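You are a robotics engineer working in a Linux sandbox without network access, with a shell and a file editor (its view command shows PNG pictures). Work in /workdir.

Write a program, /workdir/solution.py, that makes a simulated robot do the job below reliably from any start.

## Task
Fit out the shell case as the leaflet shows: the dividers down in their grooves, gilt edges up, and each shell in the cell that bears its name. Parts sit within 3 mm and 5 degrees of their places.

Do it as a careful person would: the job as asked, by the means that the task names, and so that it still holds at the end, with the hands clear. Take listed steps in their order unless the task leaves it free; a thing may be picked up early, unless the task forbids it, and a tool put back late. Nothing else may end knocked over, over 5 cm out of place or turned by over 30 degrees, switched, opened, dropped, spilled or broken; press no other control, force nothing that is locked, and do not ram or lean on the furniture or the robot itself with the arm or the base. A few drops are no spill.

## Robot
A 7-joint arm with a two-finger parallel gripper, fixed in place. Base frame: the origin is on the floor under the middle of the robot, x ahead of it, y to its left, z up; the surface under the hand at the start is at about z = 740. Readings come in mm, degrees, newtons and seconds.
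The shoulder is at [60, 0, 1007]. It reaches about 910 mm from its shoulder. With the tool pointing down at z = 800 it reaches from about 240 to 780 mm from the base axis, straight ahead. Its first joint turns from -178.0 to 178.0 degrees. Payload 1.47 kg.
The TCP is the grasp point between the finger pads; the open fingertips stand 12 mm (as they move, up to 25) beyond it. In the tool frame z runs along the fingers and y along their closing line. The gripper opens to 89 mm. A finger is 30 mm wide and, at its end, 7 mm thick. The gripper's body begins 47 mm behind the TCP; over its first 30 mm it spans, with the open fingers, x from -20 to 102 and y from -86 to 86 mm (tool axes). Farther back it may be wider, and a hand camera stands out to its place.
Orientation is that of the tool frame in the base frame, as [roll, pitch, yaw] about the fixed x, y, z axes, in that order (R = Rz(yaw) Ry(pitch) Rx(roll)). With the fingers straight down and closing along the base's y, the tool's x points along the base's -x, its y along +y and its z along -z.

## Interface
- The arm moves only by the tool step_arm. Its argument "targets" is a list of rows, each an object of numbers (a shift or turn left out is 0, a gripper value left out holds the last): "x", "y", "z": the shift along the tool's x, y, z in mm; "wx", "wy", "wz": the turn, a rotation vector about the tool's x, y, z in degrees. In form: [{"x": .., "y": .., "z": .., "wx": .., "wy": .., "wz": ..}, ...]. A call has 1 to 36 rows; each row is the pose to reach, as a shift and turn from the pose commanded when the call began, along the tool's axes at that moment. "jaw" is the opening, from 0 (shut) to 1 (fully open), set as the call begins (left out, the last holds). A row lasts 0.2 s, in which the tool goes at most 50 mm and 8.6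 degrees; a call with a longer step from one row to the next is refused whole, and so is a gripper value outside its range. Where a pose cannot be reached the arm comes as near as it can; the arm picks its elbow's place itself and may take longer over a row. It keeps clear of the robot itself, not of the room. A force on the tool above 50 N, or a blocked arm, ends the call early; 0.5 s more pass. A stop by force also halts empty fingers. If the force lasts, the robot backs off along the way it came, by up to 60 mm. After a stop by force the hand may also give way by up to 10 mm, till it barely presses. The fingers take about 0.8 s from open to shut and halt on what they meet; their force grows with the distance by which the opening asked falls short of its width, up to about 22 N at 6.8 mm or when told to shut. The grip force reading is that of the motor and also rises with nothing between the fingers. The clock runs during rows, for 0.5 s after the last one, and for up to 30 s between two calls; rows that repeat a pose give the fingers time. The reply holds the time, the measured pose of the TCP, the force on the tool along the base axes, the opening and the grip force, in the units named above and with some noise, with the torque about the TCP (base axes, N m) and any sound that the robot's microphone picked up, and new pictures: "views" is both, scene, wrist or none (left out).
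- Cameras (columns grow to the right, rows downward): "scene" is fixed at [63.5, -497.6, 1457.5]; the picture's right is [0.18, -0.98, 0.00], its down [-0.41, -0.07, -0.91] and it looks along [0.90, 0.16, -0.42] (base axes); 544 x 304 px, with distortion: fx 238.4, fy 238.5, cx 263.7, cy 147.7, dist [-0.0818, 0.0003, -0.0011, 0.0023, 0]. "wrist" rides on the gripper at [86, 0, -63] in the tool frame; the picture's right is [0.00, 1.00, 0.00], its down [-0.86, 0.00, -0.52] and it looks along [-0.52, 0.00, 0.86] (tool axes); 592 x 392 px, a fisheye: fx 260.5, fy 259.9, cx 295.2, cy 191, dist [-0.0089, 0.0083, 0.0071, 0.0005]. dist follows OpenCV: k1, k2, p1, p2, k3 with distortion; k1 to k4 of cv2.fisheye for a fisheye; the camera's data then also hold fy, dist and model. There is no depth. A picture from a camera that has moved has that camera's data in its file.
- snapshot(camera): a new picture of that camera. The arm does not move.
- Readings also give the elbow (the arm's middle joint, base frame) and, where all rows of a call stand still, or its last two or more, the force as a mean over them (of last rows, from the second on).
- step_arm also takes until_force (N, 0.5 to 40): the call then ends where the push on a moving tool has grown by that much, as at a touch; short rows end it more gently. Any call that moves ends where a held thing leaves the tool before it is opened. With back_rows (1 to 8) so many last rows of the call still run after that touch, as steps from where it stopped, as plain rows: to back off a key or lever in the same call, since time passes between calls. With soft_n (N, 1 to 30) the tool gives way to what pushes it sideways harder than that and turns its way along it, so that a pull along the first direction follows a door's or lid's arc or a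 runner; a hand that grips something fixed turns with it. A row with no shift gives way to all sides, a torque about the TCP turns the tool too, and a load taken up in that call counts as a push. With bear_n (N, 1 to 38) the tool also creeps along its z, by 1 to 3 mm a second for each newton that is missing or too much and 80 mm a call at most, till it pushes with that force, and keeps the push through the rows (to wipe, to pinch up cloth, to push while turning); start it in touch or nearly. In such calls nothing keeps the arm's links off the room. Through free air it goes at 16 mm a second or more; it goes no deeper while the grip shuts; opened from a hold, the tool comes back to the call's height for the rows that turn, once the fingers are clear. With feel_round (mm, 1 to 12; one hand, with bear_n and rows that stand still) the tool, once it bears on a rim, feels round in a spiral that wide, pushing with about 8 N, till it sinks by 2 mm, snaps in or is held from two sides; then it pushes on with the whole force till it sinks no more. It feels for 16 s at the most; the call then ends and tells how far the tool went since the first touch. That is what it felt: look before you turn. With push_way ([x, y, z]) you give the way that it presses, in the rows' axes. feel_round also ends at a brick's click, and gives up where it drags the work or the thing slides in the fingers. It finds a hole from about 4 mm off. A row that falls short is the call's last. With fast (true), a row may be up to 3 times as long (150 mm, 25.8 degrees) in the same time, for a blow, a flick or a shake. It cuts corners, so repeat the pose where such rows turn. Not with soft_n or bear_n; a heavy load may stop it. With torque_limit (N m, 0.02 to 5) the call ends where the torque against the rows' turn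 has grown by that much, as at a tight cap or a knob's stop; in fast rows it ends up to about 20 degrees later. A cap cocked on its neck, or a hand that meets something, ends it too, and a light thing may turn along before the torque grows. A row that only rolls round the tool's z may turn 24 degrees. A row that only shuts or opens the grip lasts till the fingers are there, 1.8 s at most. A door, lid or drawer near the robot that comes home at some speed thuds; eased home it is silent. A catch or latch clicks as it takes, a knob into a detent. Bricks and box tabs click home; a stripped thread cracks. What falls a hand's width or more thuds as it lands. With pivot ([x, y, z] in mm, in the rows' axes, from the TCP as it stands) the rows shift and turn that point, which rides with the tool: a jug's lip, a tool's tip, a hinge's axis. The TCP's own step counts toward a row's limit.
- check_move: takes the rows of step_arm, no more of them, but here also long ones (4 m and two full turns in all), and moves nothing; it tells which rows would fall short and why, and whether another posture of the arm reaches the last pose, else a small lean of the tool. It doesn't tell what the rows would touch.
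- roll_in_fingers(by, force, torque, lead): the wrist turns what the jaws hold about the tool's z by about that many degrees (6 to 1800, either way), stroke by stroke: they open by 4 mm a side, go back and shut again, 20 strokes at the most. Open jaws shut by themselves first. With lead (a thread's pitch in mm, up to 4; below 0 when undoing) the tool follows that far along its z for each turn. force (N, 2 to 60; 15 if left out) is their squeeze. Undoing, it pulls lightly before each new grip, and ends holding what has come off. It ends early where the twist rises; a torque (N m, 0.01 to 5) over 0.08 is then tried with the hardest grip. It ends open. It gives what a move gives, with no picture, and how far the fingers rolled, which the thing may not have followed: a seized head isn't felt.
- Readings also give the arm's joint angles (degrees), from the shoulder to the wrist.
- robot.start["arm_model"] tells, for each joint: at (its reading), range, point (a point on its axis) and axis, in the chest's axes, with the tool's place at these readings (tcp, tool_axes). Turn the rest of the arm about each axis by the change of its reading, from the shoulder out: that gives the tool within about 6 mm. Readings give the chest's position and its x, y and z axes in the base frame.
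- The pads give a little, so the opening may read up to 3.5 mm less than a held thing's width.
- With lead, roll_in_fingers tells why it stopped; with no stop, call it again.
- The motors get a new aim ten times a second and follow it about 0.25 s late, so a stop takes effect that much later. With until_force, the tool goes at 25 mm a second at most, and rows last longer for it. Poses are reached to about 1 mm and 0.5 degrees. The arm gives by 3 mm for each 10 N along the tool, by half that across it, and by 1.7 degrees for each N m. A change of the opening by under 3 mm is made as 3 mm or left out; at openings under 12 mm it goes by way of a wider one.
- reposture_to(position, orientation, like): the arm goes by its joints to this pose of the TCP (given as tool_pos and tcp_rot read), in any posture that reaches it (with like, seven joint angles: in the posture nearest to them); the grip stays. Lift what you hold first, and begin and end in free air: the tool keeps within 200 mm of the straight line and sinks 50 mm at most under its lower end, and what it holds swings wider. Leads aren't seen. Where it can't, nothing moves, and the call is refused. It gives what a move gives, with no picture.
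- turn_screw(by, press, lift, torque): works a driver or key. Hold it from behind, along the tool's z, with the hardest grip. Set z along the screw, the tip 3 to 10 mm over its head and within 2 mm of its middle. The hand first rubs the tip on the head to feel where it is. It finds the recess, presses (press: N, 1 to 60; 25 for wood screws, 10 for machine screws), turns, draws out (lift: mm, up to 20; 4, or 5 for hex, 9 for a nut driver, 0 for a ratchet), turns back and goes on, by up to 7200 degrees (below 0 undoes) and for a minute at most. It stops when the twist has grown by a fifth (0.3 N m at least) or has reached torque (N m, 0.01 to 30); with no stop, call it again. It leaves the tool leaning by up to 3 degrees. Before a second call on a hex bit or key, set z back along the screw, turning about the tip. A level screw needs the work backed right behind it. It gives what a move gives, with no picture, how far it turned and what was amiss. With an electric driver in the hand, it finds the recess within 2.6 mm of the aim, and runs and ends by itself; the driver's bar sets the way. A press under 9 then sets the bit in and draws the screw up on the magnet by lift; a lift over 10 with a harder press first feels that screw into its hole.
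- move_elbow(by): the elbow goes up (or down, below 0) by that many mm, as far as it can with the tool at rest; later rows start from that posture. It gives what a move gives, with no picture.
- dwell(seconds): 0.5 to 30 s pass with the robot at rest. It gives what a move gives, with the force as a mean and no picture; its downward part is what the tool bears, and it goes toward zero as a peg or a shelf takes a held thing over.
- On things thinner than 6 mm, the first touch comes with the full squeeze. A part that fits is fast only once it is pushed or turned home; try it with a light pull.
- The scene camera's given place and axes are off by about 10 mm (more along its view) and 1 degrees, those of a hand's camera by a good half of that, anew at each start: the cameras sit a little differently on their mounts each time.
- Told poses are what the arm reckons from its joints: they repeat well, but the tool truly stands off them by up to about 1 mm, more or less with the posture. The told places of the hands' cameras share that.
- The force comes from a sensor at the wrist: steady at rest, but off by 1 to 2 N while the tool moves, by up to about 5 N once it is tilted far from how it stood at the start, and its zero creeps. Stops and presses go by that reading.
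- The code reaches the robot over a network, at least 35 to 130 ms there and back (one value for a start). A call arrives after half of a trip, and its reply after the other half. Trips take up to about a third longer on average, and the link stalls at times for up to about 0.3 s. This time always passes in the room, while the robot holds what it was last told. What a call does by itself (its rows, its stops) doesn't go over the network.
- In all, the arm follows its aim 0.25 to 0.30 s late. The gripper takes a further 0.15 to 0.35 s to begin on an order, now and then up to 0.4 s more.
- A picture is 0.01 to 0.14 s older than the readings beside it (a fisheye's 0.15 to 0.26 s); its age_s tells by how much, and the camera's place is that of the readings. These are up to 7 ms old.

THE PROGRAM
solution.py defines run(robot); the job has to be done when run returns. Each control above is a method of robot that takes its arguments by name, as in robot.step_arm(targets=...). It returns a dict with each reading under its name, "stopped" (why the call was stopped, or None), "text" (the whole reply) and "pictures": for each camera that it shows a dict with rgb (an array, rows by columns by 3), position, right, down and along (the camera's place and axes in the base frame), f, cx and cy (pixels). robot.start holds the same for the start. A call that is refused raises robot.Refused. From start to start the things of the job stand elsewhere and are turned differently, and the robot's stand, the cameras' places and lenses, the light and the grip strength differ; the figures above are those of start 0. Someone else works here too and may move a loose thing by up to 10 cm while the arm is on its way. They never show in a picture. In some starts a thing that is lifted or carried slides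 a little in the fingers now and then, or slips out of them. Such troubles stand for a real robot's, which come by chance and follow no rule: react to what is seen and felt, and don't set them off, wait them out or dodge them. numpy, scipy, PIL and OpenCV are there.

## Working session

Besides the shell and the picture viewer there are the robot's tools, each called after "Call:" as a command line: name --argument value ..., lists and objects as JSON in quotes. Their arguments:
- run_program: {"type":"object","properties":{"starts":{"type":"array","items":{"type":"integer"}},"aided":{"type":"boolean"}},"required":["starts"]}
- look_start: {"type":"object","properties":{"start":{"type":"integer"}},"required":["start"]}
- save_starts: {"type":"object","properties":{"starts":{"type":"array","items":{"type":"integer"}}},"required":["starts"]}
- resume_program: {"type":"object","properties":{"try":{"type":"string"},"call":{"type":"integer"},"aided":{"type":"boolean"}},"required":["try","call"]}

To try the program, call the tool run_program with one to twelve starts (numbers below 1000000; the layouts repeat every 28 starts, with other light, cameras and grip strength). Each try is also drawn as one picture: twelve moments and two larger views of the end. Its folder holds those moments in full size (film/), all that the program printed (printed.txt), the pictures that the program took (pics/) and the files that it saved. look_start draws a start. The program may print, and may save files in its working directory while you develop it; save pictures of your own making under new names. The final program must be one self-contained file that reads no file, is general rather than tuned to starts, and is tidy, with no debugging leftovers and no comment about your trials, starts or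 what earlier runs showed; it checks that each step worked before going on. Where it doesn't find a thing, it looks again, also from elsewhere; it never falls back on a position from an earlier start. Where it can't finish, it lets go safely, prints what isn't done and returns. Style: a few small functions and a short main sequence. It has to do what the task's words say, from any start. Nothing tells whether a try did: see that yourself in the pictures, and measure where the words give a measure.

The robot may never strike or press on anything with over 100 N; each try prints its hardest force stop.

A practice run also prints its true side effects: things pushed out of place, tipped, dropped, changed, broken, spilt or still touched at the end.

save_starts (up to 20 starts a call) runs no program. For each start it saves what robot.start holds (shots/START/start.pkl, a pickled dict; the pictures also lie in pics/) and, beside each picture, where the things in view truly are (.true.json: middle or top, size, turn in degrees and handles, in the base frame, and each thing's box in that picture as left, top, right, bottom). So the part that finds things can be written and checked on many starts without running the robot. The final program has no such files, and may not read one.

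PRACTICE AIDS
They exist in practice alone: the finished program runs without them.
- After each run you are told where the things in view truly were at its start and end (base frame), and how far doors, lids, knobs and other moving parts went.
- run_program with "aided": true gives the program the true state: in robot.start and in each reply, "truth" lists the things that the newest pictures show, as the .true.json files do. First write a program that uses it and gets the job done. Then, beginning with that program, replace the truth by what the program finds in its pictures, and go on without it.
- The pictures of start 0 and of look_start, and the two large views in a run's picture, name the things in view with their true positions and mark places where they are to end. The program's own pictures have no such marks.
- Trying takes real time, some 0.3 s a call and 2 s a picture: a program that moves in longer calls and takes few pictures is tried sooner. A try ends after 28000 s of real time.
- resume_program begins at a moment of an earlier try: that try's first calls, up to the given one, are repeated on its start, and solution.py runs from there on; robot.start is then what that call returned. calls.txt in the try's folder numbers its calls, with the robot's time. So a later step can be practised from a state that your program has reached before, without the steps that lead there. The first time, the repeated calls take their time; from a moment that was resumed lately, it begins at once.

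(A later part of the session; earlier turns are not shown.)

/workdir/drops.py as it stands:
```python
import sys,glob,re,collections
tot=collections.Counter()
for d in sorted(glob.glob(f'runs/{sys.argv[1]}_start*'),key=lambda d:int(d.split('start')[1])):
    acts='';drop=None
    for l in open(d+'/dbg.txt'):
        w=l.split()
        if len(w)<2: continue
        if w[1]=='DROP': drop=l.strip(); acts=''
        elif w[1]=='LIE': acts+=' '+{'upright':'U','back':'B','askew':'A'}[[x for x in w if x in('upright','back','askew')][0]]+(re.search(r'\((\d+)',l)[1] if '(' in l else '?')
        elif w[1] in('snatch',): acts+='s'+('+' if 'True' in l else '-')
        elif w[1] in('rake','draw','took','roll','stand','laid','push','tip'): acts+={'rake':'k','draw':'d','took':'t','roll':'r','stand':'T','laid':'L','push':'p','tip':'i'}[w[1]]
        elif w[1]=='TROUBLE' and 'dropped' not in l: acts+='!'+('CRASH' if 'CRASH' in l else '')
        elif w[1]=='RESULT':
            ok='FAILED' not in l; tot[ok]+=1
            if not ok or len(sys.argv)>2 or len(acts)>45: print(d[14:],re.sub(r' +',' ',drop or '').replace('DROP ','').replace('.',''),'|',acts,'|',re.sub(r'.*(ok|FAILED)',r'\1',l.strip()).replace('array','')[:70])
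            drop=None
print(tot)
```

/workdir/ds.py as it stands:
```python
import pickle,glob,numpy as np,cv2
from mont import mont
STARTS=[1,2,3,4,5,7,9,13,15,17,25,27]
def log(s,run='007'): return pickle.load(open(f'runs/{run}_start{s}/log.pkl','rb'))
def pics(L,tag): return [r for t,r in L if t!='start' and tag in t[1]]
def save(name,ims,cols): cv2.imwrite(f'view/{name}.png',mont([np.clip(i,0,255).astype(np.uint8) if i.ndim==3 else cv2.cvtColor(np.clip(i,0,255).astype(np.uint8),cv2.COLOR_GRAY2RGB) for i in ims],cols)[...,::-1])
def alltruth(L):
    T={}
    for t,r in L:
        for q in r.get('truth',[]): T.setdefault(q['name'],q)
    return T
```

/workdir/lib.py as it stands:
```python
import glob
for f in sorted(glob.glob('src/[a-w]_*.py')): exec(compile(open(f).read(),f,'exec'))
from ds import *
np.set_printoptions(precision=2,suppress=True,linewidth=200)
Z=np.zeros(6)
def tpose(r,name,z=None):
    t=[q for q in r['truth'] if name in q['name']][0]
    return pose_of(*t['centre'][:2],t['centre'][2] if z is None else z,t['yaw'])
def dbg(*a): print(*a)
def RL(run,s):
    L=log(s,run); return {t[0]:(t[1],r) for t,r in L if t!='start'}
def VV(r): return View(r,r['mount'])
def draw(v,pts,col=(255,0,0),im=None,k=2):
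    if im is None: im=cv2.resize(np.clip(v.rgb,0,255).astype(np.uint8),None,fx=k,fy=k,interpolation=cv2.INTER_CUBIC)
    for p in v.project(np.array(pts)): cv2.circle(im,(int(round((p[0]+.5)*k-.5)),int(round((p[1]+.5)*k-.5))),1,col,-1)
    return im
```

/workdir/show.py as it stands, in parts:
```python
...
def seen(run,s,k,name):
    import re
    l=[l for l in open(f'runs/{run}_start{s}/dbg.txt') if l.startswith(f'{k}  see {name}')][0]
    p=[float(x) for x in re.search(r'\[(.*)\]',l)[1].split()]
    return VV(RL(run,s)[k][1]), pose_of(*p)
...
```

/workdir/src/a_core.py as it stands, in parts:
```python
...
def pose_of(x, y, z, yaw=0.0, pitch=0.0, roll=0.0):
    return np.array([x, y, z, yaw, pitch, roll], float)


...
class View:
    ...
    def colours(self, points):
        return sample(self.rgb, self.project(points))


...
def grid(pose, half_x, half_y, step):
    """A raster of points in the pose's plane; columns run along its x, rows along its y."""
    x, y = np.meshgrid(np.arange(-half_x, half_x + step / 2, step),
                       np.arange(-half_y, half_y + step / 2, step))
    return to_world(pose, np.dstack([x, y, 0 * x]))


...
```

```bash
cd /workdir; python drops.py 061 all
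```

```text
0 257 cockle in cell [1 0] off [-168 277] z 37 yaw -6 tilt 0 |  A0s+ U0tL U0 | ok (0, ([ 0.7, -0.1]), 0)
0 334 moon snail in cell [1 0] off [ 28 167] z 12 yaw -145 tilt 148 |  B148s+ B159T B159T U0tL U0 | ok (0, ([-0.4, -0. ]), 0)
0 495 olive in cell [-1 -0] off [ 244 -201] z 22 yaw -33 tilt 61 |  A61s+ A56t A56t A56t A56t A56t A56t A56t A56t A56t A56t A56t A56t A56t! | FAILED the olive does not stay in its place (56, ([-591.1,  178.3]), -
0 858 whelk in cell [-1 -0] off [ 198 -126] z 20 yaw 61 tilt 41 |  A41s- A32k U0s+s+ U0tL U0 | ok (0, ([-0.3, -0.2]), 1)
0 979 starfish out cell [-0 -1] off [ -67 -1003] z 0 yaw 85 tilt 157 |  B157! B157! A157r! | FAILED the arm stopped on its way: stopped in row 8: the held thing le
0 1056 urchin out cell [-1 -1] off [-1273 197] z 4 yaw -100 tilt 180 |  B180T U0tL U0 | ok (0, ([ 0.1, -0.2]), 0)
0 1183 scallop in cell [-1 1] off [ 34 -145] z 19 yaw 7 tilt 47 |  A47s+! B167kk B167k B167k B167k B167k B167k B167k B167kk B167kk B167k B167 B167 B167 B167! | FAILED the scallop does not stay in its place (167, ([0.3, 5.6]), -26)
0 1387 cowrie in cell [-1 -0] off [-227 -131] z 24 yaw 33 tilt 55 |  A55s+ U0tL U0d U0d U0 | ok (0, ([0.5, 0.6]), 0)
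0 1487 turret out cell [-1 0] off [-994 193] z -1 yaw 106 tilt 134 |  A134t A134r U171tL U171 | ok (171, ([0.6, 0.3]), 0)
1 248 turret in cell [-1 -1] off [ 26 125] z 8 yaw -3 tilt 0 |  A0s- A0kk A0kk A0k U0d U0 | ok (0, ([-0.9, -1.2]), -1)
1 367 olive in cell [ 1 -1] off [09 69] z 9 yaw -32 tilt 135 |  A135s+ A135t A135t A135t A135t A135t A135t A135t A135t A135t A135t A135t A135t A135t! | FAILED the olive does not stay in its place (135, ([134.3, -55.6]), -2
1 720 urchin in cell [-0 -1] off [-02 83] z 10 yaw -21 tilt 180 |  B180s+ B180T U0tL U0 | ok (0, ([0.6, 0.4]), 0)
1 829 cowrie in cell [-1 0] off [-3 203] z 22 yaw 95 tilt 103 |  A103s+ B180T U0tL U0d U0 | ok (0, ([ 1.2, -0.1]), 0)
1 960 moon snail out cell [-1 1] off [209 645] z 3 yaw -12 tilt 0 |  U0tL A0s+ U0tL U0 | ok (0, ([ 0.2, -1.7]), -1)
1 1066 starfish in cell [-1 0] off [376 146] z 34 yaw -36 tilt 0 |  A0s+ U0tL U0 | ok (0, ([2. , 1.5]), -1)
1 1145 scallop out cell [-1 1] off [174 716] z 0 yaw 19 tilt 0 |  U0tL U0d U0 | ok (0, ([-0.5,  0.1]), 0)
1 1214 cockle in cell [1 1] off [ 76 -12] z 8 yaw -23 tilt 163 |  B163kk B163kk B163s+ B163T B163T U0tL U0 | ok (0, ([ 0.8, -0.5]), -1)
1 1410 whelk in cell [-1 1] off [203 146] z 26 yaw -42 tilt 64 |  A64s+ A90r A90r A90t A90r A90r A90r A90t A90r A90r A90r A90r A90t A90r! | FAILED the whelk does not stay in its place (90, ([ 56.4, 126.4]), 60)
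6 254 turret in cell [-0 -1] off [-43 183] z 5 yaw 23 tilt 90 |  A90s- A90kk A90kk A71kk A71s+ A90t A90t A90t A90t A90t A90t A90t A90t A90t! | FAILED the turret does not stay in its place (90, ([ -71.8, -203.3]), 
6 586 scallop in cell [-0 1] off [-257 19] z 23 yaw -44 tilt 51 |  A51s- B167k A167k A167kk B167k B167 B167 B167 B167 B167 B167 B167 B167 B167! | FAILED the scallop does not stay in its place (167, ([79. ,  2.5]), -1
6 736 cowrie in cell [1 0] off [ 38 145] z 12 yaw -3 tilt 118 |  B118kk A180k A180s+ B180T U0tL U0d U0 | ok (0, ([ 0.4, -1.6]), 0)
6 897 urchin in cell [ 0 -1] off [128 -78] z 10 yaw -16 tilt 0 |  U0d U0d U0 | ok (0, ([-1.8, -0.3]), 0)
6 961 whelk in cell [ 1 -0] off [ 177 -138] z 21 yaw -54 tilt 61 |  A61s+ U0tL! U0tL! U0tL! | FAILED the whelk does not go into its cell (0, ([ 221.4, -117.6]), -35
6 1113 starfish out cell [ 0 -1] off [ 275 -1123] z 1 yaw 53 tilt 157 |  A157r! B157T! U0t U0tL U0 | ok (0, ([1.5, 1.7]), 0)
6 1245 olive out cell [ 1 -1] off [ 70 -54] z 3 yaw -117 tilt 135 |  A135t A135t A135r A178t A178t A178t A178t A178t A178t A178t A178t A178t A178t A178t! | FAILED the olive does not stay in its place (178, ([310.8, -73.9]), -1
6 1599 cockle in cell [1 1] off [-8 107] z 9 yaw 160 tilt 157 |  B157kk B163kk B163s+ B163T U0tL U0 | ok (0, ([-1.1, -1.7]), 1)
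6 1741 moon snail out cell [1 0] off [845 32] z 3 yaw -22 tilt 0 |  U0t U0tL U0 | ok (0, ([-0.4,  0.5]), 0)
7 259 turret out cell [ 0 -1] off [ 55 -548] z -1 yaw 3 tilt 171 |  U171s+s+! U171s+s- A90t A90r A90r A71r U0tL U0 | ok (0, ([-0.7, -0. ]), 0)
7 479 cowrie in cell [-0 -0] off [-302 -337] z 37 yaw -15 tilt 0 |  A0s+ U0tL U0d U0 | ok (0, ([-1.1, -0. ]), 0)
7  |  A0s+ U0tL U0d U0 U0! U0! U0! U0! | FAILED there is no way to take hold of the scallop (0, ([404.5, 144. ]
7 605 urchin in cell [-0 -1] off [-108 91] z 10 yaw -85 tilt 180 |  B180kk B180kk B180kk B180kk B180kk B180kk B180s- B180kk B180s- B180kk B177s+ B180T U0tL U0 | ok (0, ([-1. ,  1.1]), 0)
7 922 starfish in cell [ 1 -0] off [-125 -227] z 25 yaw -84 tilt 56 |  A56s- A71kk A52s- A68kk A45s- U0kk U0kk U0kk U0kk U0kk U0kk U0kk U0k U0kk! | FAILED the starfish does not stay in its place (0, ([85.1, -3.4]), -64
7 1213 whelk in cell [1 1] off [-168 -22] z 9 yaw 42 tilt 90 |  A90s+ A90r A90r A90r A90! A90r A90t A90r A90r A90t A90r A90r A90t A90t A90t A90t A90r A90t A90t! | FAILED the whelk does not stay in its place (90, ([ 277.5, -285.1]), -
7 1685 olive in cell [1 1] off [207 -51] z 9 yaw 78 tilt 90 |  A90s- A90kk A56s+s+ A56r A135r A178r A135r A90r A90r A56r U0tL U0 | ok (0, ([ 1.1, -0.3]), 0)
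7 1978 moon snail out cell [ 1 -0] off [ 754 -176] z 3 yaw 25 tilt 0 |  U0t U0tL! U0tL! U0tL! | FAILED the moon snail does not go into its cell (159, ([101.8, -49.4])
7  |  U0t U0tL! U0tL! U0tL! U0t U0t! U0t U0tL U0 | ok (0, ([-0. , -0.4]), 0)
10 257 scallop in cell [1 1] off [-272 -49] z 25 yaw 20 tilt 52 |  A52s-!! A76s+ B167t B167T U0tL U0 | ok (0, ([-0.1,  0.5]), 0)
10 532 turret in cell [ 1 -1] off [108 256] z 28 yaw 109 tilt 99 |  A99s+ U171tL U171 | ok (171, ([1.1, 1.4]), 0)
10 619 cowrie out cell [ 1 -1] off [671 -28] z 3 yaw -101 tilt 0 |  U0! U0! U0! | FAILED there is no way to take hold of the cowrie (0, ([229.3, -68.1])
10 676 whelk in cell [0 1] off [ 368 -217] z 40 yaw -4 tilt 0 |  A0s+! A88s- A88kk A90k A90k A90s- A90k A90k A90k A90s- A90k A90s+ A90r A90r A90t! | FAILED the whelk does not stay in its place (90, ([210.8, -43.1]), -82
10 953 urchin in cell [ 0 -1] off [ 146 -326] z 38 yaw -32 tilt 1 |  A1s+ U0tL U0 | ok (0, ([ 1.1, -0.4]), 0)
10 1036 starfish in cell [1 1] off [ 01 182] z 21 yaw -159 tilt 67 |  A67s+ B157t B157! B157! B157T! | FAILED the fingers did not get the starfish (0, ([ -29.9, -128.5]), 54
10 1177 cockle out cell [ 1 -0] off [991 -37] z 2 yaw 138 tilt 163 |  B163! B163! B163! | FAILED there is no room to turn the cockle over (163, ([ 98.6, -68.9])
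10 1230 olive in cell [ 1 -1] off [-17 -3 ] z 9 yaw 16 tilt 0 |  U0d U0 | ok (0, ([0.9, 0.9]), -1)
10 1273 moon snail out cell [1 0] off [83 333] z 12 yaw 180 tilt 33 |  A33s- U0s+ U0tL U0 | ok (0, ([1.2, 0.1]), 0)
11 269 turret in cell [-1 -1] off [282 242] z 27 yaw 28 tilt 44 |  A44s+ U0tL U0 | ok (0, ([-0.6, -0.6]), 0)
11 354 cowrie in cell [1 0] off [13 88] z 10 yaw -16 tilt 151 |  B151s+ B151T U0tL U0d U0 | ok (0, ([0.3, 0.9]), 0)
11 484 scallop in cell [0 0] off [ 59 218] z 23 yaw -5 tilt 56 |  A56s- B167kk B167k B167k B167k B167k B167k B167k B167k B167kk B167k B167k B167k B167kk! | FAILED the scallop does not stay in its place (167, ([ 75.9, -62. ]), 
11 715 urchin out cell [1 0] off [1535 251] z 4 yaw -101 tilt 0 |  U0t U0tL U0 | ok (0, ([-0.9,  0.7]), 1)
11 799 starfish in cell [0 0] off [61 96] z 18 yaw -17 tilt 13 |  A13s- A13 A13 A13 A13s- A13k A23s- A17k A21s- A20 A20s- A18k A21s- A17! | FAILED the starfish does not stay in its place (17, ([ 7., 11.]), -21)
11 1009 whelk out cell [0 1] off [ 315 1145] z 2 yaw -110 tilt 162 |  A162t A162r A132r A90r A90r A90r U0tL U0 | ok (0, ([0.1, 1.1]), 0)
11 1202 olive out cell [ 0 -1] off [ 261 -726] z 3 yaw 13 tilt 135 |  A135t A135t A135t A135t A135t A135r A90r A90t A90r A56r U0tL U0 | ok (0, ([0.6, 1.2]), 0)
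11 1484 moon snail out cell [1 1] off [2213 -248] z 3 yaw -82 tilt 159 |  B159T B158T U0tL U0 | ok (0, ([ 0.9, -1. ]), -1)
11 1626 cockle in cell [1 1] off [105 -22] z 8 yaw 24 tilt 163 |  B163k B163 B163s+ B163T U0tL U0 | ok (0, ([0.1, 0.1]), 0)
12 243 turret out cell [ 1 -1] off [ 761 -18 ] z -1 yaw -17 tilt 90 |  A90t A90t A90t A90t A90t A90t A90t A90t A90t A90t A90t A90t A90t A90t! | FAILED the turret does not stay in its place (90, ([485.8,  81.6]), -3
12 595 cowrie in cell [-0 -0] off [-168 -78] z 10 yaw -118 tilt 151 |  A151s- B151kk A180s+ B180t B180T U0tL U0d U0 | ok (0, ([0.2, 0.2]), 0)
12 780 scallop out cell [0 1] off [ 224 1091] z 0 yaw 68 tilt 167 |  B167t B167! B167! B167! | FAILED there is no room to turn the scallop over (167, ([378., 103.]),
12 860 urchin in cell [ 0 -1] off [137 01] z 10 yaw -11 tilt 0 |  U0d U0d U0d U0 | ok (0, ([ 0. , -0.2]), 0)
12 965 starfish in cell [ 0 -0] off [ 202 -143] z 25 yaw -5 tilt 43 |  A43s+! U0d U0d U0d U0d U0 | ok (0, ([2.4, 0.2]), 1)
12 1081 whelk in cell [0 1] off [111 48] z 13 yaw 31 tilt 35 |  A35s- A0kk U0s+s- A0kk A0s+ U0tL U0d U0d U0d U0d U0d U0d U0d U0d! | FAILED the whelk does not stay in its place (0, ([-2. , -0.4]), 20)
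12 1340 olive out cell [1 1] off [ 856 -327] z 3 yaw 25 tilt 90 |  A90t A90t A90r A135r A178r A135r A90r A90r A90r A56r U0tL U0 | ok (0, ([-0.6,  0.9]), 1)
12 1609 moon snail out cell [1 1] off [ -09 1503] z 3 yaw -142 tilt 180 |  A180s- A180kk A180s- A180kk A180s- A180kk A180s- A180k A180s- A180kk A180s- A180kk A180s- A180k! | FAILED the moon snail does not stay in its place (180, ([ -1.3, 222.7]
12 1872 cockle out cell [0 1] off [ 198 1176] z 2 yaw -85 tilt 163 |  B163T U0tL U0 | ok (0, ([-1. , -1.1]), 0)
13 249 olive in cell [0 1] off [227 -63] z 9 yaw 56 tilt 0 |  U0kk U0kk U0kk U0kk U0kk U0kk U0kk U0kk U0kk U0kk U0s+ U0tL U0 | ok (0, ([1.6, 0.4]), 0)
13 520 urchin in cell [-0 1] off [-72 78] z 10 yaw 33 tilt 180 |  B180s+s+ B180T U0tL U0 | ok (0, ([ 0.1, -0.4]), 0)
13 646 moon snail in cell [ 0 -0] off [ 78 -124] z 9 yaw 27 tilt 158 |  B158s+ B159T U0tL U0 | ok (0, ([-0.2, -0.2]), -1)
13 762 turret in cell [-1 0] off [ 77 127] z 5 yaw 20 tilt 134 |  A134s- A134kk A134s+s+ A134r A90r A90r A90r A90r A90r U0tL U0 | ok (0, ([1. , 0.7]), 0)
13 1017 starfish in cell [-1 1] off [249 159] z 24 yaw 22 tilt 97 |  A97s+ B157! B157! B157! | FAILED the fingers did not get the starfish (157, ([-33.6, 177.1]), 23
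13 1119 cockle out cell [0 1] off [ 336 1216] z 2 yaw 48 tilt 163 |  B163t B163T U0tL U0 | ok (0, ([ 1.1, -2.2]), 0)
13 1229 cowrie in cell [-0 1] off [-228 -132] z 15 yaw 53 tilt 127 | !!! | FAILED the cowrie is not to be seen (127, ([58.5, 60.3]), 53)
13 1439 whelk out cell [-1 1] off [-75 836] z 3 yaw -66 tilt 90 |  A90t A90t A90t A90t A90t A90t A90t A90t A90t A90t A90t A90t A90t A90t! | FAILED the whelk does not stay in its place (90, ([-194.8,  147.3]), -
13 1797 scallop out cell [-1 1] off [-1099 223] z 0 yaw -177 tilt 167 |  B167T U0tL U0 | ok (0, ([1.4, 0.4]), -1)
Counter({True: 46, False: 26})
```

```bash
cd /workdir && cat >> lib.py <<'E'
import re as _re
def sight(run,s,k,p=None,half=45,step=0.35,z=9):
    L=RL(run,s) if not isinstance(run,dict) else run; v=VV(L[k][1])
    im=np.clip(v.colours(grid(pose_of(*p[:2],p[2]+z,p[3] if len(p)>3 else 0),half,half,step)),0,255).astype(np.uint8)[::-1].copy()
    cv2.putText(im,f'{s}/{k}',(3,15),0,0.5,(255,255,255)); return im
def lies(run,s):
    """(call, name, lie, tilt, true centre, seen pose, scores)"""
    out=[];last=None
    for l in open(f'runs/{run}_start{s}/dbg.txt'):
        m=_re.match(r'(\d+)  see (.*?) \[([\d., -]+)\] \[(.*)\]',l)
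        if m: last=(int(m[1]),eval(m[3]),[float(x) for x in m[4].split()])
        m=_re.match(r'(\d+) LIE (.*) (upright|back|askew) \((\d+), (\[.*\])\)',l)
        if m: out.append((last[0],m[2],m[3],int(m[4]),eval(m[5]),last[2],last[1]))
    return out
E
python - <<'E'
from lib import *
ims=[]
for s in (0,1,6,7,10,11,12,13):
    L=RL('061',s); seen=set()
    for k,name,lie,tilt,c,p,sc in lies('061',s):
        if name in('turret',) and (tilt>150 or tilt==0 and s<7) and (tilt,p[2]) not in seen: seen.add((tilt,p[2])); ims.append(sight(L,s,k,p,36)); print(s,k,name,lie,tilt,sc)
        if name=='whelk' and tilt>150 and (name,tilt) not in seen: seen.add((name,tilt)); ims.append(sight(L,s,k,p,36)); print(s,k,name,lie,tilt,sc)
        if name=='starfish' and tilt>150 and (name,lie) not in seen: seen.add((name,lie)); ims.append(sight(L,s,k,p,36)); print(s,k,name,lie,tilt,sc)
save('a',ims,6)
E
grep -v "TILT\|spot" runs/061_start12/dbg.txt | awk '$1>1608 && $1<1650'; grep -v "TILT" runs/061_start13/dbg.txt | awk '$1>1228 && $1<1290'
```

```text
0 996 starfish back 157 (0.67, 0.7, 1.08)
0 1026 starfish askew 157 (0.76, 0.69, 1.07)
0 1473 turret upright 0 (0.75, 1.0, 0.98)
0 1547 turret upright 171 (0.6, 0.98, 0.97)
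0 1568 turret upright 171 (0.54, 0.94, 0.96)
1 232 turret upright 0 (0.65, 0.98, 0.99)
1 259 turret askew 0 (0.57, 0.74, 1.01)
6 240 turret upright 0 (0.72, 1.0, 0.97)
6 1132 starfish askew 157 (0.53, 0.62, 1.06)
6 1154 starfish back 157 (0.74, 0.68, 1.07)
7 284 turret upright 171 (0.58, 0.93, 0.98)
10 577 turret upright 171 (0.67, 0.98, 0.96)
10 598 turret upright 171 (0.65, 0.91, 0.97)
10 1071 starfish back 157 (0.81, 0.71, 1.05)
11 1026 whelk askew 162 (0.69, 0.78, 0.96)
13 1058 starfish back 157 (0.75, 0.75, 1.08)
1609 DROP moon snail out cell [1. 1.] off [ -0.9 150.3] z 3 yaw -142 tilt 180
1609 TROUBLE dropped
1614  see moon snail [0.17, 0.17, 0.98] [582.6  30.3 746.7 385.1]
1614  back moon snail [0.16, 0.2, 1.06] [591.6  24.2 746.7 341.3]
1614  cover moon snail 282 [588.7  29.4 758.7]
1614 LIE moon snail askew (180, [714.0, 0.0, 750.0])
1625   snatch moon snail tips 1 short 0.3 gap 39 least 3 got 2.6 False [ 0.1  0.  -0.1]
1632  see moon snail [0.16, 0.2, 0.92] [587.4  29.2 746.7 444.4]
1632  back moon snail [0.16, 0.2, 1.06] [592.8  23.1 746.7 159.3]
1632  cover moon snail 282 [589.1  28.8 758.7]
1632 LIE moon snail askew (180, [714.0, 0.0, 750.0])
1637   rake moon snail 1 [-4.8 21.7] room 5.3 h 0.0 way 20
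1644   rake moon snail 0 [-4.8  0. ] room 14.5 h -0.6 way 11.3
1229 DROP cowrie in cell [-0.  1.] off [-22.8 -13.2] z 15 yaw 53 tilt 127
1229 TROUBLE dropped
1236  see cowrie [0.1, 0.68, 1.06] [482.7 209.  746.7 425.2]
1236  back cowrie [0.15, 0.7, 0.95] [482.9 207.  746.7 247. ]
1236  cover cowrie 0 0
1245   spot cowrie 0.16 [484.3 205.5]
1248  see cowrie [0.11, 0.58, 0.92] [481.3 205.7 746.7 610.9]
1248  back cowrie [0.13, 0.62, 1.0] [484.2 209.9 746.7  70.1]
1248  cover cowrie 0 0
1248   spot cowrie 0.11 [481.1 187.2]
1267   spot cowrie 0.14 [364.2 206.2]
1270  see cowrie [0.09, 0.4, 0.88] [386.5 204.1 746.7 479.9]
1270  back cowrie [0.14, 0.36, 1.05] [381.5 197.7 746.7 624.8]
1270  cover cowrie 0 0
1270   spot cowrie 0.14 [466.1 202.6]
1276  see cowrie [0.11, 0.72, 0.98] [481.5 207.3 746.7 432.8]
1276  back cowrie [0.1, 0.74, 0.9] [480.5 207.  746.7 432.4]
1276  cover cowrie 0 0
1276   spot cowrie 0.21 [478.1 202.3]
1282  see cowrie [0.1, 0.66, 0.88] [479.4 205.5 746.7 619.5]
1282  back cowrie [0.12, 0.68, 0.83] [480.1 205.9 746.7  76.5]
1282  cover cowrie 0 0
1282 TROUBLE the cowrie is not to be seen
```

View /workdir/view/a.png

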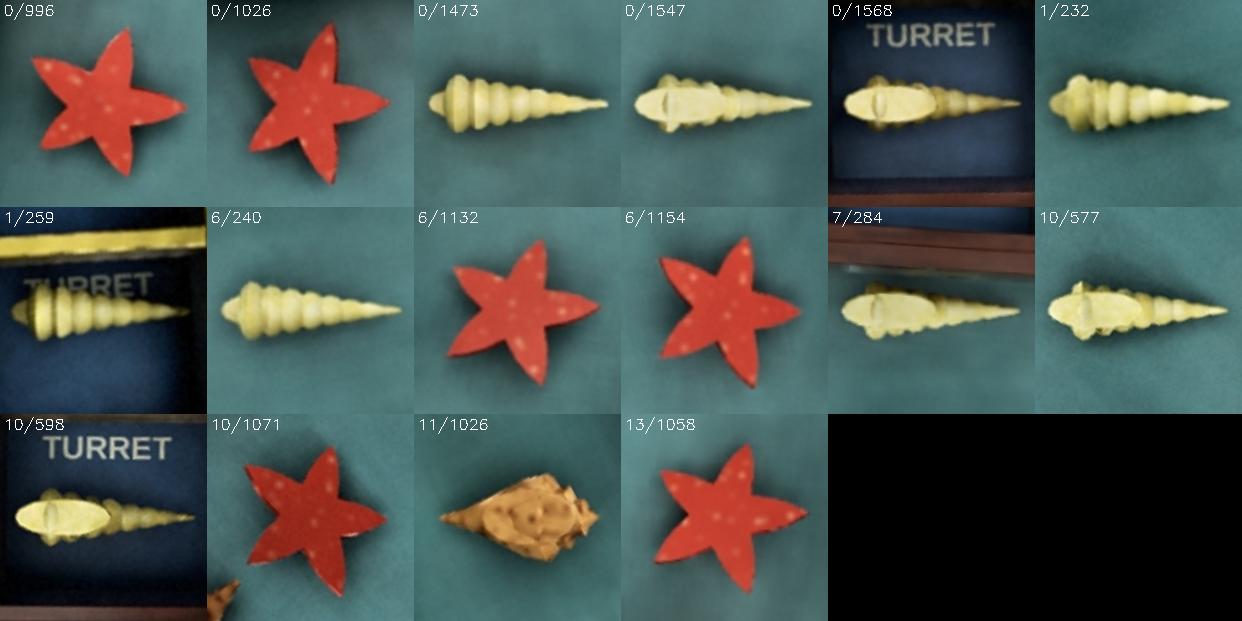

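```bash
cd /workdir && wc -l src/*.py && cat src/a_core.py src/b_fit.py
```

```text
   300 src/a_core.py
   126 src/b_fit.py
   288 src/c_case.py
   258 src/d_div.py
   277 src/d_stray.py
    72 src/dev.py
   194 src/e_shellsee.py
   240 src/f_shellmove.py
   292 src/g_fallen.py
   112 src/h_place.py
    27 src/x_collect.py
    31 src/x_drop.py
    35 src/x_dropdiv.py
    46 src/x_dropshell.py
    11 src/x_exp.py
    35 src/x_flip.py
    53 src/x_grip.py
    53 src/x_ins.py
    48 src/x_main.py
    48 src/x_nudge.py
    17 src/x_one.py
    25 src/x_prof.py
    23 src/x_rec.py
    19 src/x_shell.py
    51 src/x_tumble.py
     7 src/x_up.py
  2688 total
"""Fit out the shell case: long dividers, short dividers, then the nine shells.

Lengths are in mm and angles in degrees. A pose is [x, y, z, yaw, pitch, roll]; for the tool,
yaw is the heading of its camera side, and pitch and roll lean the fingers ahead and to the left.
"""
import collections
import copy
import itertools

import cv2
import numpy as np
from scipy import ndimage, optimize
from scipy.spatial.transform import Rotation

TABLE = 740.0
SHOULDER = np.array([60.0, 0.0, 1007.0])
FULL_GAP = 89.0
TEAL, WHITE = np.float32([86, 130, 130]), 265
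UP = np.array([0.0, 0.0, 1.0, 0.0, 0.0, 0.0])


class Trouble(Exception):
    """A step did not work as planned."""


# ---------------------------------------------------------------- geometry

def wrap(angle, period=360.0):
    return (angle + period / 2) % period - period / 2


def heading(angle):
    return np.array([np.cos(np.radians(angle)), np.sin(np.radians(angle))])


def bearing(vector):
    return np.degrees(np.arctan2(vector[1], vector[0]))


def azimuth(point):
    return bearing(point[:2] - SHOULDER[:2])


def distance(a, b):
    return np.hypot(a[0] - b[0], a[1] - b[1])


def unit(vectors):
    return vectors / np.linalg.norm(vectors, axis=-1, keepdims=True)


def pose_of(x, y, z, yaw=0.0, pitch=0.0, roll=0.0):
    return np.array([x, y, z, yaw, pitch, roll], float)


def axes(pose):
    return Rotation.from_euler("ZYX", [pose[3], -pose[4], pose[5]], degrees=True).as_matrix()


def tool_axes(pose):
    return axes(pose) * [1, -1, -1]


def to_world(pose, points):
    return np.asarray(points) @ axes(pose).T + pose[:3]


def to_local(pose, points):
    return (np.asarray(points) - pose[:3]) @ axes(pose)


def pose_from(position, frame, near=0.0):
    """The pose with these axes; of the yaws that are full turns apart, the one nearest to near."""
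    yaw, pitch, roll = Rotation.from_matrix(frame).as_euler("ZYX", degrees=True)
    return pose_of(*position, near + wrap(yaw - near), -pitch, roll)


def compose(a, b):
    """The pose b, given in the frame a, as a pose in the frame that a is given in."""
    return pose_from(to_world(a, b[:3]), axes(a) @ axes(b), a[3] + b[3])


def inverse(pose):
    return pose_from(to_local(pose, np.zeros(3)), axes(pose).T, -pose[3])


def relative(frame, pose):
    return compose(inverse(frame), pose)


def moved(pose, ahead=0.0, left=0.0, up=0.0, turn=0.0):
    """The pose shifted level along and across its heading, raised and turned."""
    shift = ahead * heading(pose[3]) + left * heading(pose[3] + 90)
    return pose + pose_of(*shift, up, turn)


def turned_about(pose, pivot, angle):
    return compose(pose_of(*pivot[:2], 0, angle), pose - pose_of(*pivot[:2], 0))


def aligned(pose, yaw):
    """The pose, or the same turned end for end, whichever heads nearer to the yaw."""
    turn = yaw + wrap(pose[3] - yaw, 180) - pose[3]
    return moved(pose, turn=turn) * np.r_[1, 1, 1, 1, [heading(turn)[0]] * 2]


def unwound(pose):
    """The same tool pose, with the yaw that keeps the last joint nearest to its middle."""
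    return pose + pose_of(0, 0, 0, azimuth(pose) + wrap(pose[3] - azimuth(pose)) - pose[3])


def tip_length(gap):
    """How far the fingertips stand beyond the TCP; they swing on links of 55 mm."""
    return np.sqrt(55.0 ** 2 - ((gap - 18) / 2) ** 2) - 29.7


def reachable(pose, spare=0.0):
    """Whether the arm takes this tool pose, elbow up and clear of its limits, with some to spare."""
    frame = tool_axes(pose)
    fingers = frame[:, 2]
    flange = pose[:3] - 247 * fingers - SHOULDER
    forearm = unit(flange)
    for _ in range(4):
        offset = unit(forearm - (forearm @ fingers) * fingers)
        wrist = flange - 76 * offset
        span, out = np.linalg.norm(wrist), np.hypot(*wrist[:2])
        bend = np.arccos(np.clip((span ** 2 + 351.2 ** 2 - 297.7 ** 2) / (702.4 * span), -1, 1))
        slope = np.arctan2(wrist[2], out) - bend - np.radians(12.7)
        forearm = np.r_[wrist[:2] / out * np.cos(slope), np.sin(slope)]
    near = azimuth(pose) - pose[3]
    last_joint = near + wrap(-bearing(offset @ frame) - near)
    return (160 + spare < span < 642 - spare and out > 115 + spare and abs(last_joint) < 162
            and forearm @ fingers < np.cos(np.radians(14 + spare)) and offset @ flange > 0)


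# ---------------------------------------------------------------- pictures

def balanced(rgb):
    """The picture with its exposure and colour cast evened out on the teal table.

    The camera flattens its highlights, so these change less than the darker values.
    """
    red, green, blue = rgb.transpose(2, 0, 1)
    table = (green > 40) & (green > 1.2 * red) & (np.abs(blue - green) < 0.14 * green)
    if table.sum() < 2000:
        return rgb
    gain = np.log(1 - TEAL / WHITE) / np.log(1 - np.median(rgb[table], axis=0) / WHITE)
    return WHITE * (1 - (1 - rgb / WHITE) ** gain)


class View:
    """A picture of the hand camera; mount is the camera's pose in the tool's frame."""

    def __init__(self, reply, mount):
        self.data = reply["pictures"]["wrist"]
        self.rgb = balanced(self.data["rgb"].astype(np.float32))
        self.tool, self.gap = measured_pose(reply), reply["finger_gap"]
        self.remount(mount)

    def remount(self, mount):
        camera = compose(self.tool, mount)
        self.mount, self.position, self.frame = mount, camera[:3], axes(camera)

    def project(self, points):
        local = (points - self.position) @ self.frame
        radius = np.hypot(local[..., 0], local[..., 1]) + 1e-9
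        angle = np.arctan2(radius, local[..., 2])
        scale = angle * np.polyval([*self.data["dist"][::-1], 1], angle ** 2) / radius
        focal, middle = [self.data["f"], self.data["fy"]], [self.data["cx"], self.data["cy"]]
        return local[..., :2] * scale[..., None] * focal + middle

    def sees(self, points):
        """Which points lie inside the picture and not behind the hand."""
        pixels = self.project(points)
        height, width = self.rgb.shape[:2]
        inside = (pixels[..., 1] > 3) & (pixels[..., 1] < height - 58)
        inside &= np.hypot(pixels[..., 0] - width / 2, pixels[..., 1] - height / 2) < 0.47 * width
        eye = to_local(self.tool, self.position)
        ray = to_local(self.tool, points) - eye
        for front in (17.0, -17.0):
            part = (front - eye[0]) / np.minimum(ray[..., :1], -1e-6)
            hit = eye + ray * part
            side, above_tip = np.abs(hit[..., 1]) - self.gap / 2, hit[..., 2] + tip_length(self.gap)
            inside &= ~((part[..., 0] < 1) & (above_tip > -3) & (side > -5)
                        & (side < np.where(above_tip > 36, 60, 16)))
        return inside

    def colours(self, points):
        return sample(self.rgb, self.project(points))


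def sample(image, pixels):
    pixels = pixels.astype(np.float32)
    return cv2.remap(image, pixels[..., 0], pixels[..., 1], cv2.INTER_LINEAR)


def grid(pose, half_x, half_y, step):
    """A raster of points in the pose's plane; columns run along its x, rows along its y."""
    x, y = np.meshgrid(np.arange(-half_x, half_x + step / 2, step),
                       np.arange(-half_y, half_y + step / 2, step))
    return to_world(pose, np.dstack([x, y, 0 * x]))


# ---------------------------------------------------------------- the arm

def measured_pose(reply):
    frame = Rotation.from_euler("xyz", reply["tcp_rot"], degrees=True).as_matrix() * [1, -1, -1]
    place = np.array(reply["tool_pos"])
    return pose_from(place, frame, azimuth(place) - reply["joint angles"][6])


def told_mount(reply):
    camera = reply["pictures"]["wrist"]
    frame = np.array([camera[key] for key in ("right", "down", "along")]).T
    return relative(measured_pose(reply), pose_from(camera["position"], frame))


class Arm:
    """Moves the tool to poses in the base frame; aim is the pose last commanded."""

    def __init__(self, robot):
        self.robot, self.reply = robot, robot.start
        self.aim, self.mount = self.pose, told_mount(self.reply)

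    @property
    def pose(self):
        return measured_pose(self.reply)

    @property
    def gap(self):
        return self.reply["finger_gap"]

    @property
    def force(self):
        return np.array(self.reply["force"])

    @property
    def holding(self):
        return self.gap > 3 and self.reply["grip_force"] > 8

    def follow(self, poses, **options):
        """Run the poses as the rows of one call. True if the call was stopped early."""
        frame, rows = tool_axes(self.aim), []
        for pose in poses:
            turn = Rotation.from_matrix(frame.T @ tool_axes(pose)).as_rotvec(degrees=True)
            shift = (pose - self.aim)[:3] @ frame
            rows.append(dict(zip(("x", "y", "z", "wx", "wy", "wz"), np.r_[shift, turn].tolist())))
        self.reply = self.robot.step_arm(targets=rows, **options)
        stopped = self.reply["stopped"] is not None
        way = np.concatenate([np.linspace(*row, 50) for row in zip([self.aim, *poses], poses)])
        self.aim = way[np.linalg.norm(way - self.pose, axis=1).argmin() if stopped else -1]
        if np.any(np.abs(self.pose - self.aim) > [6, 6, 6, 3, 3, 3]):
            self.aim, stopped = self.pose, True
        elif "bear_n" in options:
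            self.aim = self.pose
        return stopped

    def slide(self, goal, step=40.0, **options):
        """Go straight to the goal, by at most step a row. True if stopped on the way."""
        change = goal - self.aim
        count = max(np.linalg.norm(change[:3]) / step, np.abs(change[3:]).sum() / 8, 1)
        poses = np.linspace(self.aim, goal, int(np.ceil(count)) + 1)[1:]
        return any(self.follow(poses[i:i + 20], **options) for i in range(0, len(poses), 20))

    def go(self, goal, step=40.0, **options):
        if self.slide(goal, step, **options):
            raise Trouble(f"the arm stopped on its way: {self.reply['stopped']}")

    def feel_down(self, goal, beyond, force=3.0):
        """Come down on the goal, or up to beyond it. Gives how far over it something was met."""
        for height, step in ((5, 3), (-beyond, 1.5)):
            if self.aim[2] > goal[2] + height:
                if self.slide(goal + height * UP, step, until_force=force):
                    break
        return self.pose[2] - goal[2]

    def take_stock(self):
        """In free air, bring the aim in line with the pose; small differences are partly noise."""
        error = self.pose - self.aim
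        self.aim = self.aim + error * np.where(np.abs(error) > 1.8, 1, 0.3)

    def open_to(self, gap, pose=None):
        poses = [self.aim if pose is None else pose] * 2
        self.follow(poses, jaw=float(np.clip(gap / FULL_GAP, 0, 1)))

    def straighten(self):
        """Take the present pose anew with the elbow up, in line with the shoulder and the hand."""
        way = azimuth(self.aim)
        like = [way, 10, 0, 120, 0, 50, wrap(way - self.aim[3])]
        try:
            self.reply = self.robot.reposture_to(position=self.reply["tool_pos"],
                                                 orientation=self.reply["tcp_rot"],
                                                 like=np.float64(like).tolist())
        except self.robot.Refused:
            return
        self.aim = self.pose

    def look(self):
        self.follow([self.aim] * 2, views="wrist")
        return View(self.reply, self.mount)


# ---------------------------------------------------------------- finding things by colour

def tint(rgb):
    """Red over green, blue over green and brightness, all as logarithms."""
    red, green, blue = np.moveaxis(np.log(rgb + 12), -1, 0)
    return np.stack([red - green, blue - green, (red + green + blue) / 3], axis=-1)


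def paint(usual, spread):
    """A function that tells how like this tint a colour is, from 0 to 1."""
    return lambda rgb: np.exp(-0.5 * np.sum(((tint(rgb) - usual) / spread) ** 2, axis=-1))


CLOTH = paint((-0.38, 0.00, 4.8), (0.12, 0.08, 1.0))
FELT = paint((-0.37, 0.29, 4.8), (0.16, 0.11, 1.0))
ROSEWOOD = paint((0.42, -0.15, 4.2), (0.22, 0.12, 0.7))
PAPER = paint((-0.03, -0.02, 5.3), (0.10, 0.08, 0.5))


def gold(rgb):
    return np.clip((np.minimum(rgb[..., 0], rgb[..., 1]) - rgb[..., 2] - 38) / 44, 0, 1)


def patch(half_x, half_y, x=0.0, y=0.0, step=2.0):
    return grid(pose_of(x, y, 0), half_x, half_y, step).reshape(-1, 3)


def border(half_x, half_y):
    return np.concatenate([patch(half_x, 0, y=side * half_y) for side in (-1, 1)]
                          + [patch(0, half_y, x=side * half_x) for side in (-1, 1)])


def everywhere(points):
    return True


def search(view, pattern, area, half, step, turns, allowed=everywhere, telling=everywhere):
    """Where in the area a pattern of (paint, weight, spots) shows best; gives score and pose.

    Allowed tells where its middle may lie, and telling which points of the view count.
    """
    margin = int(max(np.linalg.norm(spots, axis=1).max() for *_, spots in pattern) / step) + 1
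    points = grid(area, half[0] + margin * step, half[1] + margin * step, step)
    colours, seen = view.colours(points), view.sees(points) & telling(points)
    maps = {like: np.float32(like(colours) * seen) for like in {part[0] for part in pattern}}
    middles = points[margin:-margin, margin:-margin]
    wanted = allowed(middles)
    found = []
    for turn in turns:
        kernels = {like: np.zeros((2 * margin + 1,) * 2, np.float32) for like in maps}
        for like, weight, spots in pattern:
            cells = np.rint(to_world(pose_of(0, 0, 0, turn), spots) / step).astype(int) + margin
            np.add.at(kernels[like], (cells[:, 1], cells[:, 0]), weight / len(spots))
        scores = wanted * sum(cv2.matchTemplate(maps[p], kernels[p], cv2.TM_CCORR) for p in maps)
        best = np.unravel_index(scores.argmax(), scores.shape)
        found.append((scores[best], pose_of(*middles[best], area[3] + turn)))
    return best_of(found)


def best_of(scored):
    return max(scored, key=lambda item: item[0])


# ---------------------------------------------------------------- measuring things by their edges

def edge(start, end, across, channel, spacing=4.0):
    """Rows of [point, direction, across, channel]; the colour channel rises across the edge."""
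    start, end = np.array(start, float), np.array(end, float)
    points = np.linspace(start, end, max(int(np.linalg.norm(end - start) / spacing) + 1, 3))
    return np.array([[point, unit(end - start), across, channel] for point in points])


def trace(view, pose, edges, reach):
    """Look within reach (pixels) of each edge point; gives edges, pixels found and normals."""
    points = to_world(pose, edges[:, 0])
    pixels = view.project(points)
    along, across = (view.project(points + edges[:, i] @ axes(pose).T) - pixels for i in (1, 2))
    normals = unit(along)[:, ::-1] * [1, -1]
    normals *= np.sign(np.sum(normals * across, axis=1, keepdims=True))
    steps = np.arange(-reach - 3, reach + 3.1, 0.5)
    lines = pixels[:, None] + normals[:, None] * steps[:, None]
    profiles = np.einsum("nkc,nc->nk", sample(view.rgb, lines), edges[:, 3])
    rise = ndimage.gaussian_filter1d(profiles, 1.8, order=1)[:, 5:-5]
    peak = rise[:, 1:-1].argmax(axis=1) + 1
    before, top, after = (rise[np.arange(len(peak)), peak + i] for i in (-1, 0, 1))
    found = view.sees(points) & (top > 1.2) & (top >= np.maximum(before, after))
    shift = steps[peak + 5] + 0.25 * (before - after) / np.minimum(before - 2 * top + after, -1e-6)
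    return edges[found], (pixels + normals * shift[:, None])[found], normals[found]


def fit(views, model, pose, freedom, reaches=(14, 6, 3), loose_mount=False):
    """Fit the model's edges to the views; gives the share that fits, and the pose.

    Freedom is how far each value of the pose may be off, along the pose's own axes. Blur may shift
    all gilt edges alike. The share is the smaller of those for edges that face along x and along y.
    """
    scale = np.r_[freedom, np.array([6, 6, 8, 1, 1, 1]) * loose_mount]
    mount, change = views[0].mount, np.zeros(13)

    def placed(change):
        for view in views:
            view.remount(compose(mount, (change[:12] * scale)[6:]))
        return compose(pose, (change[:12] * scale)[:6])

    def misses(change):
        place = placed(change)
        return np.concatenate([
            np.sum((view.project(to_world(place, found[:, 0])) - pixels) * normals, axis=1)
            + 0.3 * change[12] * np.trunc(found[:, 3, 2])
            for view, (found, pixels, normals) in zip(views, traces)])

    def count(edges):
        return np.bincount(np.abs(edges[:, 2, :2]).argmax(axis=1), minlength=2)

    place = pose
    for reach in reaches:
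        edges = [model(to_local(place, view.position)) for view in views]
        traces = [trace(view, place, rows, reach) for view, rows in zip(views, edges)]
        change = optimize.least_squares(lambda c: np.r_[misses(c) * 6 / reach, c], change,
                                        loss="soft_l1" if reach > 4 else "cauchy", xtol=1e-4).x
        place = placed(change)
    in_view = sum(count(e[view.sees(to_world(place, e[:, 0]))]) for view, e in zip(views, edges))
    fitting = count(np.concatenate([found for found, *_ in traces])[np.abs(misses(change)) < 1])
    return (fitting / np.maximum(in_view, 3)).min(), place
```

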